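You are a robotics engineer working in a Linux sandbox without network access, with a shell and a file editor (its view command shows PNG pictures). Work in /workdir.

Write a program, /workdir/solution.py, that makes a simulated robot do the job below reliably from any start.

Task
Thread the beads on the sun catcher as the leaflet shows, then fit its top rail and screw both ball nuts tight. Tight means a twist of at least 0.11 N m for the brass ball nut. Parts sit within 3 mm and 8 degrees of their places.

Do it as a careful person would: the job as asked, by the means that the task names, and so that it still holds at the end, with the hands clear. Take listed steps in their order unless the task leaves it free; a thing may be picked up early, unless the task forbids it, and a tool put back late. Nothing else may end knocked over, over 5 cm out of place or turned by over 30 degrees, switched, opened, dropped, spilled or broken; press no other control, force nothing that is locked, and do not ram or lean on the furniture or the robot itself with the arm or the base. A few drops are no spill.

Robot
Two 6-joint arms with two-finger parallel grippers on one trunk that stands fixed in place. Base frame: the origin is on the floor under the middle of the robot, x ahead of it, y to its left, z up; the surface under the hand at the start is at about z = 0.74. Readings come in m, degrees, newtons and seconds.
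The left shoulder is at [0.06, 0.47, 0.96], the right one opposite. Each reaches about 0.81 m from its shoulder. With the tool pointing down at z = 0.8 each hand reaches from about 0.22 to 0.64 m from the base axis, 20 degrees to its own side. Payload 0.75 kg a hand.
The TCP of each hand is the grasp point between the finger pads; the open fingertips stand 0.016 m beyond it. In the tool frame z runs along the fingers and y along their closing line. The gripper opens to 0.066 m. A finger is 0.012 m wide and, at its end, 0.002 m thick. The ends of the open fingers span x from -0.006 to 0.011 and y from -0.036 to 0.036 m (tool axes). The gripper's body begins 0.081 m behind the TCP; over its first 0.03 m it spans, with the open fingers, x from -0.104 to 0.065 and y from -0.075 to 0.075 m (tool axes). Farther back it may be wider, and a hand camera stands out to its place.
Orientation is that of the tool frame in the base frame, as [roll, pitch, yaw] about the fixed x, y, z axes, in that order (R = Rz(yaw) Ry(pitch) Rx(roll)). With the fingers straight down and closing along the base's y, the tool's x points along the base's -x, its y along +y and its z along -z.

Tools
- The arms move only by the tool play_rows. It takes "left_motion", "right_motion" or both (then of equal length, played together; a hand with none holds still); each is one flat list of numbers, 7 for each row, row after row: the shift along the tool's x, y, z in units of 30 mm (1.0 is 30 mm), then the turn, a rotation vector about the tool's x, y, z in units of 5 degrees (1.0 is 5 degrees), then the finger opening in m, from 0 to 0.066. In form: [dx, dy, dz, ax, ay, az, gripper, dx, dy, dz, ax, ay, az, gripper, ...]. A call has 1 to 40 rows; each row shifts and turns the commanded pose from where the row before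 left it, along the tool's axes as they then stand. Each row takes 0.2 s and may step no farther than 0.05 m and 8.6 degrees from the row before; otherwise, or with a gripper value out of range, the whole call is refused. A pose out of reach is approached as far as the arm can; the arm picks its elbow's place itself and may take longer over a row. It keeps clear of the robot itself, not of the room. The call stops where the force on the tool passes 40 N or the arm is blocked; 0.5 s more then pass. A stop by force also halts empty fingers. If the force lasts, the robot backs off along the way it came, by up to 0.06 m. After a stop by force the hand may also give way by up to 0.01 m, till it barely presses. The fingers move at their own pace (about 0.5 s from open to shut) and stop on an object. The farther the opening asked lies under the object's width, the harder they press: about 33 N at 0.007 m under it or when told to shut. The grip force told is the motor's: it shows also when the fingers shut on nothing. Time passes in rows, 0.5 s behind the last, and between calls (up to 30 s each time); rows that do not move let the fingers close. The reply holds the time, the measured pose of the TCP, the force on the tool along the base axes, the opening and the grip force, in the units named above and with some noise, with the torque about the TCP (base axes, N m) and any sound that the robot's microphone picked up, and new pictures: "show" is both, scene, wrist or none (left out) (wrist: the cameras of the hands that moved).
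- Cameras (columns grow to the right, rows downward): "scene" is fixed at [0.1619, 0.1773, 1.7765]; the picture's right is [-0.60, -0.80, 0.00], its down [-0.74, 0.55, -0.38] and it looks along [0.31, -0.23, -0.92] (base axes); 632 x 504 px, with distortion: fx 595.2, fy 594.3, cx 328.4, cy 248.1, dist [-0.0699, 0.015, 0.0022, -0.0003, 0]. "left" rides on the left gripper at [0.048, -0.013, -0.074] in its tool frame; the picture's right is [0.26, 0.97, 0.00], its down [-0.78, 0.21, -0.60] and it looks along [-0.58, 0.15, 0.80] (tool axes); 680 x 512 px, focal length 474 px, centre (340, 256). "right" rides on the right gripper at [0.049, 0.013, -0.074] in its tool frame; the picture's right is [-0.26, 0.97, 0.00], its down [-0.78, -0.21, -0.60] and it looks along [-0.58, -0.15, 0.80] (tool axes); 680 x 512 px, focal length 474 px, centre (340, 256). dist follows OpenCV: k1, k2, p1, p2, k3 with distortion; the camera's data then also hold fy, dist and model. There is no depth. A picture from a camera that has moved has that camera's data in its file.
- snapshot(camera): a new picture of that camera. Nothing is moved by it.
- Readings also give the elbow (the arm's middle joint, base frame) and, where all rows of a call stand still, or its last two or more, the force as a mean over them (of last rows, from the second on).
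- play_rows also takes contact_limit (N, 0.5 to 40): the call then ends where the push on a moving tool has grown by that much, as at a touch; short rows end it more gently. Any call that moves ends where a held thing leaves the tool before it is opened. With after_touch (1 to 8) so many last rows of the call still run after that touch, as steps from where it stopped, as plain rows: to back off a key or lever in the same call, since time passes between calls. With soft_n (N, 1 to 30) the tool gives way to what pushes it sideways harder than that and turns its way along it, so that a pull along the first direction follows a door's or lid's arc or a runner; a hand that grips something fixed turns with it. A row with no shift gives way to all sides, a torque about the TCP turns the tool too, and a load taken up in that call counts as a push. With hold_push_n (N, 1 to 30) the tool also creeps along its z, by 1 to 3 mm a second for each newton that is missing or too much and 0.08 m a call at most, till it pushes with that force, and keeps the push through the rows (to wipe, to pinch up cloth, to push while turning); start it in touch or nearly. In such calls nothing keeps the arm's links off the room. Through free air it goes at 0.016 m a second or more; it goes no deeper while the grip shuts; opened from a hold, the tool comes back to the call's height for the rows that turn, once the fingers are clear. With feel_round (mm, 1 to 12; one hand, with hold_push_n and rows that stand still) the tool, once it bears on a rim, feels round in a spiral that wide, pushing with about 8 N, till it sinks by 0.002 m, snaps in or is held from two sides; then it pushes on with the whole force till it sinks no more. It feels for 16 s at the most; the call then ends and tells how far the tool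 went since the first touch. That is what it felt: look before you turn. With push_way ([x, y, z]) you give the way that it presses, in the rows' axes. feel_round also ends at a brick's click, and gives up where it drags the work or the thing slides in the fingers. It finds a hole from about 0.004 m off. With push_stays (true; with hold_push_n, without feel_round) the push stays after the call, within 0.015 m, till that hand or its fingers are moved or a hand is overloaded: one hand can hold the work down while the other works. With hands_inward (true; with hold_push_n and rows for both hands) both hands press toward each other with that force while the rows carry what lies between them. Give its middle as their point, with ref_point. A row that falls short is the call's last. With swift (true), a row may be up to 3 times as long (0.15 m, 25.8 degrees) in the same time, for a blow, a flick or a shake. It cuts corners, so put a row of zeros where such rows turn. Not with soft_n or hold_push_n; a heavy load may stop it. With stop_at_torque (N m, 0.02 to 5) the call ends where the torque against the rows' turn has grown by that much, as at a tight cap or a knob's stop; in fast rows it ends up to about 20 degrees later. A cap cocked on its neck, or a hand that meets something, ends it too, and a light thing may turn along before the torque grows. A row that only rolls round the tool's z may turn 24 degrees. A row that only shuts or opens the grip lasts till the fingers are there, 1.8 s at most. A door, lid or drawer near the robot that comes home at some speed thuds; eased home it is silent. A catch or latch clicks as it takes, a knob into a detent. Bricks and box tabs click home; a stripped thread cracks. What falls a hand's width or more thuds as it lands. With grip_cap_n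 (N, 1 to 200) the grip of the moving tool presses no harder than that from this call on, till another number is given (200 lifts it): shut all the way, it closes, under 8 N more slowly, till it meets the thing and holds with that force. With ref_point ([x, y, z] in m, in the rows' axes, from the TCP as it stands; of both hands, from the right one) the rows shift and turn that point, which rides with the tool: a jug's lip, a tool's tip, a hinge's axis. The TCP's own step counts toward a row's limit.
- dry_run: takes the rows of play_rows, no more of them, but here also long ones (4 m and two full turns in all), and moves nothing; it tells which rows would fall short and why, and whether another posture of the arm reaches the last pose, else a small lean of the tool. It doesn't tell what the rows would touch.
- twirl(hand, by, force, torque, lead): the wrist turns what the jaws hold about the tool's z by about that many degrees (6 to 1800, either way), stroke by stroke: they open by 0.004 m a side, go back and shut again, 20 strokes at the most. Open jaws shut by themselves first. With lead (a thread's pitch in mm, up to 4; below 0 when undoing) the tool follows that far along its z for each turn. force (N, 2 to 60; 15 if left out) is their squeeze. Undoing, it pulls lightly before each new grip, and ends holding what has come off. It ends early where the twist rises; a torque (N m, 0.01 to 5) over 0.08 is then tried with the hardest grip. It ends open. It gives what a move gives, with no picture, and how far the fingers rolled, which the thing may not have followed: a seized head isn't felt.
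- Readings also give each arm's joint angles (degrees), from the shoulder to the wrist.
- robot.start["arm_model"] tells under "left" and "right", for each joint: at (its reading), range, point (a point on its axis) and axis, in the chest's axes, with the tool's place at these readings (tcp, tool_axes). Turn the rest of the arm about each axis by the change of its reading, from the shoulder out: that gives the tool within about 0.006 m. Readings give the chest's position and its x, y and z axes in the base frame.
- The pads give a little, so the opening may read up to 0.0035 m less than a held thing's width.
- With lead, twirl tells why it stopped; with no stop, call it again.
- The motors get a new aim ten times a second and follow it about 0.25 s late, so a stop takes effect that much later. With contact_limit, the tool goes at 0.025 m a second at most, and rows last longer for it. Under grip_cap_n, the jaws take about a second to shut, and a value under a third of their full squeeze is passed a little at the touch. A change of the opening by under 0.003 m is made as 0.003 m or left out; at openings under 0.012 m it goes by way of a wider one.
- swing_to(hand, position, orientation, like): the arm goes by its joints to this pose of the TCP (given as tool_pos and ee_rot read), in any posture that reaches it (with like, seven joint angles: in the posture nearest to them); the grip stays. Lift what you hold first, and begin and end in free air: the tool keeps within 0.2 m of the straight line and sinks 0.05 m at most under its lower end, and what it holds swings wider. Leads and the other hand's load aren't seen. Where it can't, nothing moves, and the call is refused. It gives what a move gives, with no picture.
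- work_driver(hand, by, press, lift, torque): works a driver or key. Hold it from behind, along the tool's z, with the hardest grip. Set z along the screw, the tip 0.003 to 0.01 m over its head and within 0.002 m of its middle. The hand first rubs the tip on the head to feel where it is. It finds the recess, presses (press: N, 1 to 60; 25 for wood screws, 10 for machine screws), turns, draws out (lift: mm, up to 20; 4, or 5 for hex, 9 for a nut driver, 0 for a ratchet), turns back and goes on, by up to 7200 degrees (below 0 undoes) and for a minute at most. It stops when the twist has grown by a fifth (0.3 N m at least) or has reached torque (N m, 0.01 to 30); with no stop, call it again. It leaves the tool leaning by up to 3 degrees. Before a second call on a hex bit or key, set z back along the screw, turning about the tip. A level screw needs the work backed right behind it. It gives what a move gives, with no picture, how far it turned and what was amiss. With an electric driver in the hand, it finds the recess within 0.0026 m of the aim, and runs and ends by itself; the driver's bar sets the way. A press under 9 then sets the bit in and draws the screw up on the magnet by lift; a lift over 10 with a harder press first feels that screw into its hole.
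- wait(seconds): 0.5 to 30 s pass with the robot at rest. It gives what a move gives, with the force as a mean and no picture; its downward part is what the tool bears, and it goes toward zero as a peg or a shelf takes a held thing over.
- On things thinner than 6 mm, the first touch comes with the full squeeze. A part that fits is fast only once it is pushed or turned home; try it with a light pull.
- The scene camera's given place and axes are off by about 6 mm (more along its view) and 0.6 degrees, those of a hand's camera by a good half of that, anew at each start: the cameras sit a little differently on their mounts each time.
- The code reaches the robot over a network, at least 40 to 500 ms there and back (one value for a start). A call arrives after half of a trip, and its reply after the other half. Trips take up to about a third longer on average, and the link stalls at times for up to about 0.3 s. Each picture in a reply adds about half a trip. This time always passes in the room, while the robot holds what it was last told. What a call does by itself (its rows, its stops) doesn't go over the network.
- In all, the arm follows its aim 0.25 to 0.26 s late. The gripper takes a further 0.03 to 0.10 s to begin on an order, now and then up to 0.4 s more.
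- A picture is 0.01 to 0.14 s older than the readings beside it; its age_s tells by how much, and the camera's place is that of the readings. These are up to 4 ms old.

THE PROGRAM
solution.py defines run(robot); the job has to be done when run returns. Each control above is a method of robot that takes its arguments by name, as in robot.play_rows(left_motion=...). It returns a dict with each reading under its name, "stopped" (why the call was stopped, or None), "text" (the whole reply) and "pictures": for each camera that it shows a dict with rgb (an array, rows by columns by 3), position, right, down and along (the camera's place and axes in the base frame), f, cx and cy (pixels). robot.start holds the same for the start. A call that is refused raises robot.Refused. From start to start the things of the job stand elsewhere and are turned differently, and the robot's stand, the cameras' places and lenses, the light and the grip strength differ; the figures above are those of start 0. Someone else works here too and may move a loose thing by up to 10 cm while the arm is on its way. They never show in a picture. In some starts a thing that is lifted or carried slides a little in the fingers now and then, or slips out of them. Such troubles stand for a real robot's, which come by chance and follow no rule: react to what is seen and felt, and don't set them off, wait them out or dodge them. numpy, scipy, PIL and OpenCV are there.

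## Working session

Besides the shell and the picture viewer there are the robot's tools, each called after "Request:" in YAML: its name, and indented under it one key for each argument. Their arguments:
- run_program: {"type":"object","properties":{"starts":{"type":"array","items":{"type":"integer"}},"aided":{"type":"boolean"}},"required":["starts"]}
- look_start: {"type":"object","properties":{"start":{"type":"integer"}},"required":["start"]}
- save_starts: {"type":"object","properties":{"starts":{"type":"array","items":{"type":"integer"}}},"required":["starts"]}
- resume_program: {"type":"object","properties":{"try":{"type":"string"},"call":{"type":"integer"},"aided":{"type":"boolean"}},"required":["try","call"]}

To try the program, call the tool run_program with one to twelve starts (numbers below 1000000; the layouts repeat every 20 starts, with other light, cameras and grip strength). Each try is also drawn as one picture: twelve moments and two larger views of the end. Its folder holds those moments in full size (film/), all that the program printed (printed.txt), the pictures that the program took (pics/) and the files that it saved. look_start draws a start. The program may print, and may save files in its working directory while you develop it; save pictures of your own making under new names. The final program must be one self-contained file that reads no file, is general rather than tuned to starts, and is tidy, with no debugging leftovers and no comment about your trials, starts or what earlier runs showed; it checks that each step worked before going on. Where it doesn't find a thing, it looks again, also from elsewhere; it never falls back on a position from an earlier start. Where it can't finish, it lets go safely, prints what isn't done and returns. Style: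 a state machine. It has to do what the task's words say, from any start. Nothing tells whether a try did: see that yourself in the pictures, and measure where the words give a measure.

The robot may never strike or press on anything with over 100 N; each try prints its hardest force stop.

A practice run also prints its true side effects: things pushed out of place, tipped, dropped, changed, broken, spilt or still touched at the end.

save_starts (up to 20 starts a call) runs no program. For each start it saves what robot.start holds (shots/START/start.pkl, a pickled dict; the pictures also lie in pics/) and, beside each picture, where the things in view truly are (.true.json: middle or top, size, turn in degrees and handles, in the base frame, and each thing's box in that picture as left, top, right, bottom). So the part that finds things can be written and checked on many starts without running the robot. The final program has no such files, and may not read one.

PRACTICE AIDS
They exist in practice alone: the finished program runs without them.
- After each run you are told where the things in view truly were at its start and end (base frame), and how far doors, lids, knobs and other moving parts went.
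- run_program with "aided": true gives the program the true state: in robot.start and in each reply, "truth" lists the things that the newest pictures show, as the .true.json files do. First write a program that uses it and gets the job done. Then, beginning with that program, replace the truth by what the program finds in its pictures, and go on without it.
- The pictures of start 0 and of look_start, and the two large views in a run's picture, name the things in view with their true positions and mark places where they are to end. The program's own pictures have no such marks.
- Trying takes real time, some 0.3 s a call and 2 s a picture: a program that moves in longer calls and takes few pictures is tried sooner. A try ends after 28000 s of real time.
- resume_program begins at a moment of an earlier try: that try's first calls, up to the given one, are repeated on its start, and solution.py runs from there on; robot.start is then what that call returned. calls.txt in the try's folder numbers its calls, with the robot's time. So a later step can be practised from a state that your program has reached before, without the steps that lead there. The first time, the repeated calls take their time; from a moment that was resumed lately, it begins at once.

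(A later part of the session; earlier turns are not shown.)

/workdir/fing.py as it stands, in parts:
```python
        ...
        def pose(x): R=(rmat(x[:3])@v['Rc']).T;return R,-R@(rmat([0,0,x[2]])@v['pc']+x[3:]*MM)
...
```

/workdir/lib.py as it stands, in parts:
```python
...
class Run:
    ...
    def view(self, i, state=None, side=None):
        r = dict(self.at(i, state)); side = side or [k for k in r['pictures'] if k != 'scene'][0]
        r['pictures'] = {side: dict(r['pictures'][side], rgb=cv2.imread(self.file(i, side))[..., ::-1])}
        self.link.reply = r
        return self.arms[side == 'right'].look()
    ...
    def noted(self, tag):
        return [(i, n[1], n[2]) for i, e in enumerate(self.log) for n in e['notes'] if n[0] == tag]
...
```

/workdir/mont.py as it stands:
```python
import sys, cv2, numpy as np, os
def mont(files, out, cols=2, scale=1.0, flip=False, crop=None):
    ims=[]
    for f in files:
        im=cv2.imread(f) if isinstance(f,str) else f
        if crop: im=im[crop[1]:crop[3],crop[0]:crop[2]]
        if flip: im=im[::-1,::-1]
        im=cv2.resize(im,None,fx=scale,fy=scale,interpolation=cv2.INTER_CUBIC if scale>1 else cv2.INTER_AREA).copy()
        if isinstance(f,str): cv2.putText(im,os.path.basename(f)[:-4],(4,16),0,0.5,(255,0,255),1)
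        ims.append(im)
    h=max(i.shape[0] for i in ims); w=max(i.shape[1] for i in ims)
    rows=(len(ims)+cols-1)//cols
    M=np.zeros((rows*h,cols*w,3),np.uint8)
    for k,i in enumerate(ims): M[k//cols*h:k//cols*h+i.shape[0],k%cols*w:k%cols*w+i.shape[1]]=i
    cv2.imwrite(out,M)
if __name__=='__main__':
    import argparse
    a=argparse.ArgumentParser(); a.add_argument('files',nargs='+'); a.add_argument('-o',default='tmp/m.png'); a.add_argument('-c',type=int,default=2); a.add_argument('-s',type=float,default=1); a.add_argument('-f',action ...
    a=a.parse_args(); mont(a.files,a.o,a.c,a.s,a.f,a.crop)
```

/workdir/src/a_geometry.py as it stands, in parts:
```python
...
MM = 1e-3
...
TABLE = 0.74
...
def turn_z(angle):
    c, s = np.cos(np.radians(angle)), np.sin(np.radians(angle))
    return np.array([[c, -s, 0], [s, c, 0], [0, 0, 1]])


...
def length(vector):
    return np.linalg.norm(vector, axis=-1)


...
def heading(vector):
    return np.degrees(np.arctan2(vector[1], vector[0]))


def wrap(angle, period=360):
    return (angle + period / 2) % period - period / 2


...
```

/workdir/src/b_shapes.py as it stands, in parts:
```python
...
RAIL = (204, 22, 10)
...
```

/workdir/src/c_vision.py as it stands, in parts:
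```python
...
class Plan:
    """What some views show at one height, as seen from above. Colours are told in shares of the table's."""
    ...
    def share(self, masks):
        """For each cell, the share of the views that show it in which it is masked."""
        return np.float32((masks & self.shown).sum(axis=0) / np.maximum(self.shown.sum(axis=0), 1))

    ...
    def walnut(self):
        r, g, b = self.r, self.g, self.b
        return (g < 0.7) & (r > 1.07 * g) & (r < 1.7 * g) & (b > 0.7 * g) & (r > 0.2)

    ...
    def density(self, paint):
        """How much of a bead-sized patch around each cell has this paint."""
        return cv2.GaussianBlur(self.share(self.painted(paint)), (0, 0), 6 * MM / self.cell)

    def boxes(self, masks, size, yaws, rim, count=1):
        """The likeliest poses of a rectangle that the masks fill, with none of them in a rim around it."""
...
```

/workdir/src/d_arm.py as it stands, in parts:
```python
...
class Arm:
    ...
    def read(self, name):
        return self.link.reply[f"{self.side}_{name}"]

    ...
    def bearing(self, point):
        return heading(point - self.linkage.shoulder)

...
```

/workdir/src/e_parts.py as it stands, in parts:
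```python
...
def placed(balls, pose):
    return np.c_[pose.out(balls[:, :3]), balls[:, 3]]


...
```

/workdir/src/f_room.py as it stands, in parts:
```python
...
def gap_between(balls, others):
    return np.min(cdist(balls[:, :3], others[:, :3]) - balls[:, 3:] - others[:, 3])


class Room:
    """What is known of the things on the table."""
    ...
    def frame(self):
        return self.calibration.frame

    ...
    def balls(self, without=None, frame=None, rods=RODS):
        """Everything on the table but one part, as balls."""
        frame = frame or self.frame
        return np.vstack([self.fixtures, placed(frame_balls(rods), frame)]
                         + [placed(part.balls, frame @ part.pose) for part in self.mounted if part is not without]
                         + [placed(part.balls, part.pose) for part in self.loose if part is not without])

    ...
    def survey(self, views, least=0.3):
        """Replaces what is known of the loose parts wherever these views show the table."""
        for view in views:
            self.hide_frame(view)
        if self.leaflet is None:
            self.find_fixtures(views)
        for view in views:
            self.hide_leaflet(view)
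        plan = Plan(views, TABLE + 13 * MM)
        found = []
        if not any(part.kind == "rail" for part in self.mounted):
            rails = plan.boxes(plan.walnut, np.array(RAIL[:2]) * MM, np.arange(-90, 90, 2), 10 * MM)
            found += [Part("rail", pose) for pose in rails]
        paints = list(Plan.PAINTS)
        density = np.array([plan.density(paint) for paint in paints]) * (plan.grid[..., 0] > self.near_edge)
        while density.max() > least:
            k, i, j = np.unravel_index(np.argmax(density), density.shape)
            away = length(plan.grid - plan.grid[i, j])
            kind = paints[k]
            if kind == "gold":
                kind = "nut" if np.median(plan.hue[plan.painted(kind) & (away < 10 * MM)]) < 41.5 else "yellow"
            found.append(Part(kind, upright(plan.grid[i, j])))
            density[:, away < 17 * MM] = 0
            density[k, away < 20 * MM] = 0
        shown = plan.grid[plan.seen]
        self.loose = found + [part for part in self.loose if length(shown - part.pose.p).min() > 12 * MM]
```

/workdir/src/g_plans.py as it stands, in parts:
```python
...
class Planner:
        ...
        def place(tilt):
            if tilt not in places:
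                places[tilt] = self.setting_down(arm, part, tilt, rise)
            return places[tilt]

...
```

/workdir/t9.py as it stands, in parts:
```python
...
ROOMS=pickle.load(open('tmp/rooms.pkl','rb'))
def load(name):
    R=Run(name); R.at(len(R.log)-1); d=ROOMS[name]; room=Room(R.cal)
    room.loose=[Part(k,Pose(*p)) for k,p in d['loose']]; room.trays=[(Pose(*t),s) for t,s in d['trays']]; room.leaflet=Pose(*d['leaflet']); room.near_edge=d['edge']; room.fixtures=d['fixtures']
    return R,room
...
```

View /workdir/start0/pics/000_scene.png

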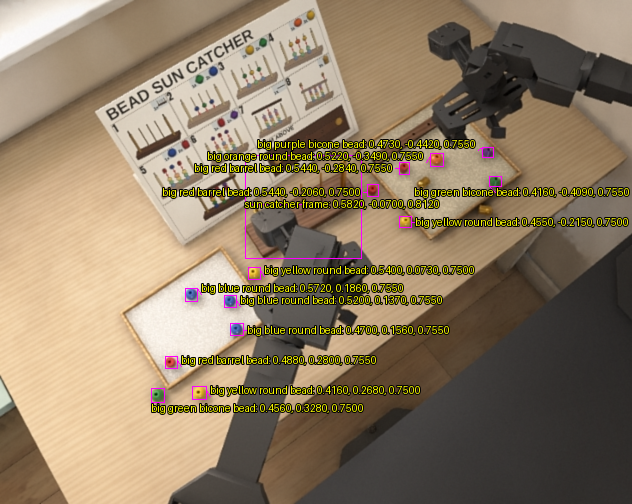

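```bash
cd /workdir; cat > t11.py <<'E'
from t9 import *
for name in ROOMS:
    R,room=load(name); A=R.arms[1]
    s=name[9:]
    for p in room.loose:
        if p.kind=='rail':
            s+=' rail %s r %.3f rel yaw %.0f'%(p.pose.p[:2].round(3),length((p.pose.p-A.linkage.shoulder)[:2]),wrap(heading(p.pose.R[:,0])-A.bearing(p.pose.p),180))
            b=room.balls(p); s+=' gap %.0f'%(gap_between(placed(p.balls,p.pose),b)/MM)
    s+=' nuts r '+str([round(float(length((p.pose.p-A.linkage.shoulder)[:2])),2) for p in room.loose if p.kind=='nut'])
    print(s)
E
python t11.py
```

```text
0 rail [ 0.59 -0.35] r 0.546 rel yaw 77 gap 7 nuts r [0.47, 0.34, 0.8]
1 rail [ 0.54 -0.3 ] r 0.510 rel yaw 71 gap 6 nuts r [0.42, 0.47]
3 rail [ 0.49 -0.35] r 0.444 rel yaw 75 gap 8 nuts r [0.37, 0.38]
4 rail [ 0.54 -0.3 ] r 0.511 rel yaw 71 gap 8 nuts r [0.54, 0.43]
6 rail [0.29 0.24] r 0.744 rel yaw 18 gap 111 nuts r [0.41, 0.56]
7 rail [ 0.47 -0.35] r 0.431 rel yaw 74 gap 8 nuts r [0.34, 0.25, 0.25]
9 rail [ 0.54 -0.35] r 0.500 rel yaw 76 gap 7 nuts r [0.28, 0.47]
2 rail [ 0.55 -0.4 ] r 0.499 rel yaw 82 gap 8 nuts r [0.46, 0.28]
5 rail [ 0.49 -0.35] r 0.450 rel yaw 75 gap 6 nuts r [0.41, 0.24]
8 rail [ 0.49 -0.3 ] r 0.460 rel yaw 69 gap 8 nuts r [0.25, 0.5]
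10 rail [ 0.44 -0.3 ] r 0.419 rel yaw 66 gap 7 nuts r [0.37, 0.44]
11 rail [ 0.59 -0.35] r 0.540 rel yaw 77 gap 8 nuts r [0.49, 0.47]
12 rail [ 0.54 -0.33] r 0.505 rel yaw 77 gap 7 nuts r [0.37, 0.47]
13 rail [ 0.49 -0.3 ] r 0.463 rel yaw 68 gap 6 nuts r [0.36, 0.3]
14 rail [ 0.49 -0.36] r 0.445 rel yaw 75 gap 8 nuts r [0.34, 0.42]
15 rail [ 0.59 -0.35] r 0.541 rel yaw 77 gap 8 nuts r [0.5, 0.53]
16 rail [ 0.59 -0.41] r 0.532 rel yaw 89 gap 8 nuts r [0.45, 0.39, 0.43]
17 rail [ 0.5  -0.35] r 0.453 rel yaw 74 gap 6 nuts r [0.39, 0.47]
18 rail [ 0.19 -0.43] r 0.141 rel yaw 72 gap 74 nuts r [0.36, 0.28]
```

```bash
cd /workdir; cat > t12.py <<'E'
from lib import *
ims=[]
for name in ('011_start6','012_start18'):
    R=Run(name)
    V=[R.view(i) for i,_,_ in R.noted('survey')]
    room=Room(R.cal); room.survey(V)
    print(name,room.near_edge,[(p.kind,p.pose.p.round(3)) for p in room.loose if p.kind in('rail','nut')],[(t.p.round(3),s) for t,s in room.trays])
    P=Plan(V,TABLE+13*MM)
    print([b.p.round(3) for b in P.boxes(P.walnut, np.array(RAIL[:2]) * MM, np.arange(-90, 90, 2), 10 * MM,4)])
    im=(np.clip((np.stack([P.r,P.g,P.b],-1)*P.shown[...,None]).sum(0)/np.maximum(P.shown.sum(0),1)[...,None]*[.8,.7,.55],0,1)*255).astype(np.uint8)[...,::-1].copy()
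    ims+= [im[::-1,::-1], cv2.cvtColor((P.share(P.walnut)*255).astype(np.uint8),cv2.COLOR_GRAY2BGR)[::-1,::-1]]
mont(ims,'tmp/m.png',2,1)
E
python t12.py
```

```text
011_start6 0.30400000000000016 [('rail', array([0.29, 0.24, 0.75])), ('nut', array([ 0.46, -0.4 ,  0.75])), ('nut', array([ 0.52, -0.15,  0.75]))] [(array([0.52, 0.25, 0.75]), (0.168, 0.22)), (array([ 0.52, -0.3 ,  0.75]), (0.24, 0.24))]
[array([0.29, 0.24, 0.75]), array([0.29, 0.18, 0.75]), array([0.29, 0.3 , 0.75]), array([0.29, 0.11, 0.75])]
012_start18 0.20400000000000007 [('rail', array([ 0.19, -0.43,  0.75])), ('nut', array([ 0.4 , -0.37,  0.75])), ('nut', array([ 0.29, -0.31,  0.75]))] [(array([0.42, 0.2 , 0.75]), (0.168, 0.22)), (array([ 0.42, -0.35,  0.75]), (0.24, 0.24))]
[array([ 0.19, -0.43,  0.75]), array([ 0.5 , -0.35,  0.75]), array([ 0.19, -0.49,  0.75]), array([ 0.19, -0.34,  0.75])]
```

View /workdir/tmp/m.png

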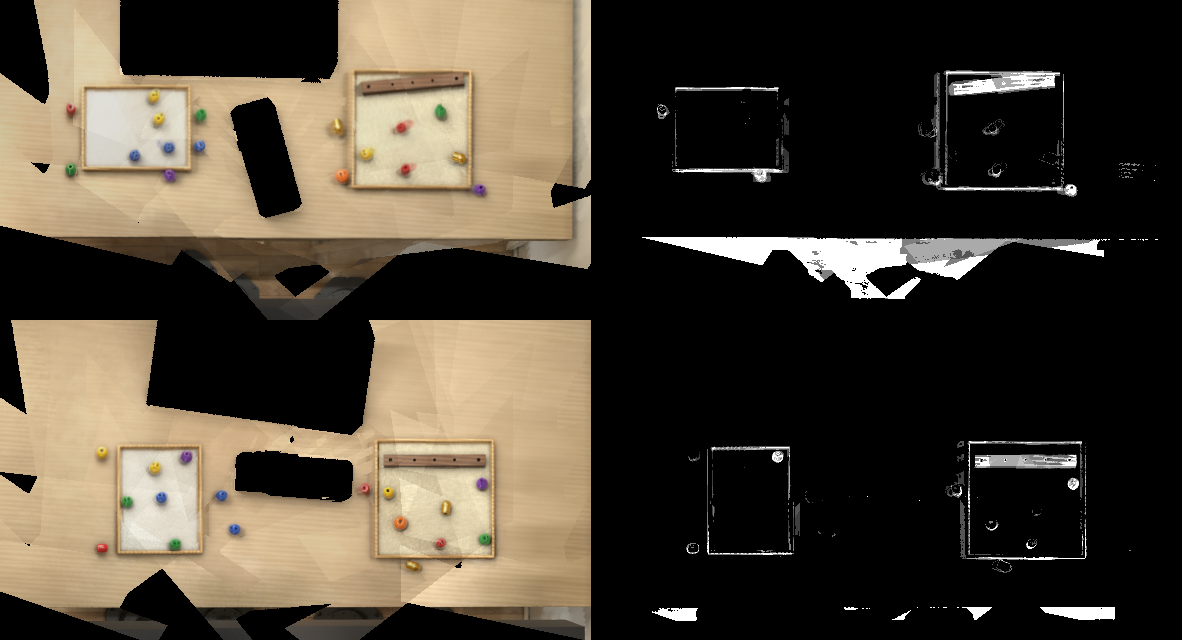

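```bash
cd /workdir; python - <<'E'
import re
s=open('src/f_room.py').read()
s=s.replace("""        plan = Plan(views, TABLE + 13 * MM)
        found = []""","""        plan = Plan(views, TABLE + 13 * MM, x_range=(self.near_edge, 0.78))
        found = []""")
s=s.replace("""np.array([plan.density(paint) for paint in paints]) * (plan.grid[..., 0] > self.near_edge)""","""np.array([plan.density(paint) for paint in paints])""")
open('src/f_room.py','w').write(s)
s=open('src/c_vision.py').read()
s=s.replace("(g < 0.7) & (r > 1.07 * g)","(g < 0.76) & (r > 1.07 * g)")
open('src/c_vision.py','w').write(s)
E
cat > t7.py <<'E'
from lib import *
from collections import Counter
runs=[f'011_start{s}' for s in (0,1,3,4,6,7,9)]+[f'012_start{s}' for s in (2,5,8,10,11,12,13,14,15,16,17,18)]
ROOMS={}
for name in runs:
    R=Run(name)
    V=[R.view(i) for i,_,_ in R.noted('survey')]
    T={}
    for e in R.log:
        for t in e['reply'].get('truth',[]): T[t['name'],tuple(np.round(t['centre'][:2],2))]=t
    room=Room(R.cal); t0=time.time()
    try: room.survey(V)
    except Trouble as t: print(name,t,len(room.trays)); continue
    t0=time.time()-t0
    ft=[t for t in T.values() if 'frame' in t['name']][0]
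    dyaw=wrap(R.cal.place[2]-ft['yaw'],180); g=lambda c: turn_z(dyaw)@(np.array(c)-ft['centre'])+np.r_[room.frame.p[:2],.812]
    errs=[];bad=[]
    for p in room.loose:
        d,t=min(((length((g(t['centre'])-p.pose.p)[:2]),k) for k,t in T.items() if p.kind in t['name']),default=(9,0)); errs.append(d/MM)
        if .008<d<.05 or (d>.008 and p.kind not in('nut','rail')): bad.append((p.kind,p.pose.p[:2].round(3),round(d/MM)))
    print(name[4:],len(room.loose),'edge %.3f leaf'%room.near_edge,room.leaflet.p[:2].round(3),round(heading(room.leaflet.R[:,0])),'err %.1f'%np.median(errs),[(p.kind,*p.pose.p[:2].round(2).tolist()) for p in room.loose if p.kind in('nut','rail')],bad)
    ROOMS[name]=dict(loose=[(p.kind,tuple(p.pose)) for p in room.loose],trays=[(tuple(t),s) for t,s in room.trays],leaflet=tuple(room.leaflet),edge=room.near_edge,fixtures=room.fixtures,place=R.cal.place,truth=[dict(t,centre=g(t['centre'])) for t in T.values()])
pickle.dump(ROOMS,open('tmp/rooms.pkl','wb'))
E
python t7.py
```

```text
start0 18 edge 0.296 leaf [ 0.67 -0.06] 0 err 2.5 [('rail', 0.59, -0.35), ('nut', 0.5, -0.29), ('nut', 0.38, -0.35)] []
start1 18 edge 0.250 leaf [0.65 0.01] 1 err 2.4 [('rail', 0.54, -0.3), ('nut', 0.46, -0.34), ('nut', 0.44, -0.2)] []
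start3 18 edge 0.196 leaf [ 0.59 -0.11] -8 err 2.3 [('rail', 0.49, -0.35), ('nut', 0.43, -0.5), ('nut', 0.41, -0.34)] []
start4 18 edge 0.250 leaf [0.6  0.06] 3 err 2.2 [('rail', 0.54, -0.3), ('nut', 0.49, -0.15), ('nut', 0.49, -0.44)] []
start6 18 edge 0.304 leaf [0.64 0.07] -1 err 2.1 [('rail', 0.61, -0.3), ('nut', 0.46, -0.4), ('nut', 0.52, -0.15)] []
start7 18 edge 0.194 leaf [ 0.57 -0.05] -5 err 2.1 [('rail', 0.47, -0.35), ('nut', 0.36, -0.31), ('nut', 0.3, -0.43)] []
start9 18 edge 0.248 leaf [ 0.62 -0.12] -1 err 2.4 [('rail', 0.54, -0.35), ('nut', 0.33, -0.38), ('nut', 0.44, -0.2)] []
start2 18 edge 0.260 leaf [ 0.65 -0.1 ] 2 err 2.8 [('rail', 0.55, -0.4), ('nut', 0.5, -0.36), ('nut', 0.33, -0.4)] []
start5 18 edge 0.200 leaf [ 0.59 -0.1 ] -4 err 1.0 [('rail', 0.49, -0.35), ('nut', 0.41, -0.26), ('nut', 0.28, -0.37)] []
start8 18 edge 0.194 leaf [ 0.57 -0.03] -3 err 2.4 [('rail', 0.49, -0.3), ('nut', 0.27, -0.35), ('nut', 0.45, -0.16)] []
start10 18 edge 0.174 leaf [0.54 0.01] -8 err 1.6 [('rail', 0.44, -0.3), ('nut', 0.41, -0.35), ('nut', 0.36, -0.15)] []
start11 18 edge 0.292 leaf [ 0.66 -0.11] 1 err 2.0 [('rail', 0.59, -0.35), ('nut', 0.54, -0.43), ('nut', 0.48, -0.26)] []
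start12 18 edge 0.244 leaf [0.63 0.07] -10 err 3.4 [('rail', 0.55, -0.33), ('nut', 0.43, -0.43), ('nut', 0.42, -0.16)] []
start13 18 edge 0.194 leaf [0.56 0.03] 1 err 2.1 [('rail', 0.49, -0.3), ('nut', 0.37, -0.29), ('nut', 0.36, -0.43)] []
start14 18 edge 0.200 leaf [ 0.57 -0.09] 2 err 1.9 [('rail', 0.49, -0.36), ('nut', 0.4, -0.42), ('nut', 0.38, -0.21)] []
start15 18 edge 0.296 leaf [ 0.67 -0.1 ] 1 err 2.9 [('rail', 0.59, -0.35), ('nut', 0.56, -0.49), ('nut', 0.52, -0.21)] []
start16 18 edge 0.300 leaf [ 0.67 -0.18] 1 err 2.0 [('rail', 0.59, -0.41), ('nut', 0.51, -0.5), ('nut', 0.43, -0.34)] []
start17 18 edge 0.202 leaf [ 0.56 -0.03] 1 err 1.4 [('rail', 0.5, -0.35), ('nut', 0.45, -0.44), ('nut', 0.44, -0.2)] []
start18 18 edge 0.204 leaf [0.59 0.01] -8 err 3.0 [('rail', 0.5, -0.35), ('nut', 0.4, -0.37), ('nut', 0.29, -0.31)] [('yellow', array([0.51, 0.32]), 9)]
```

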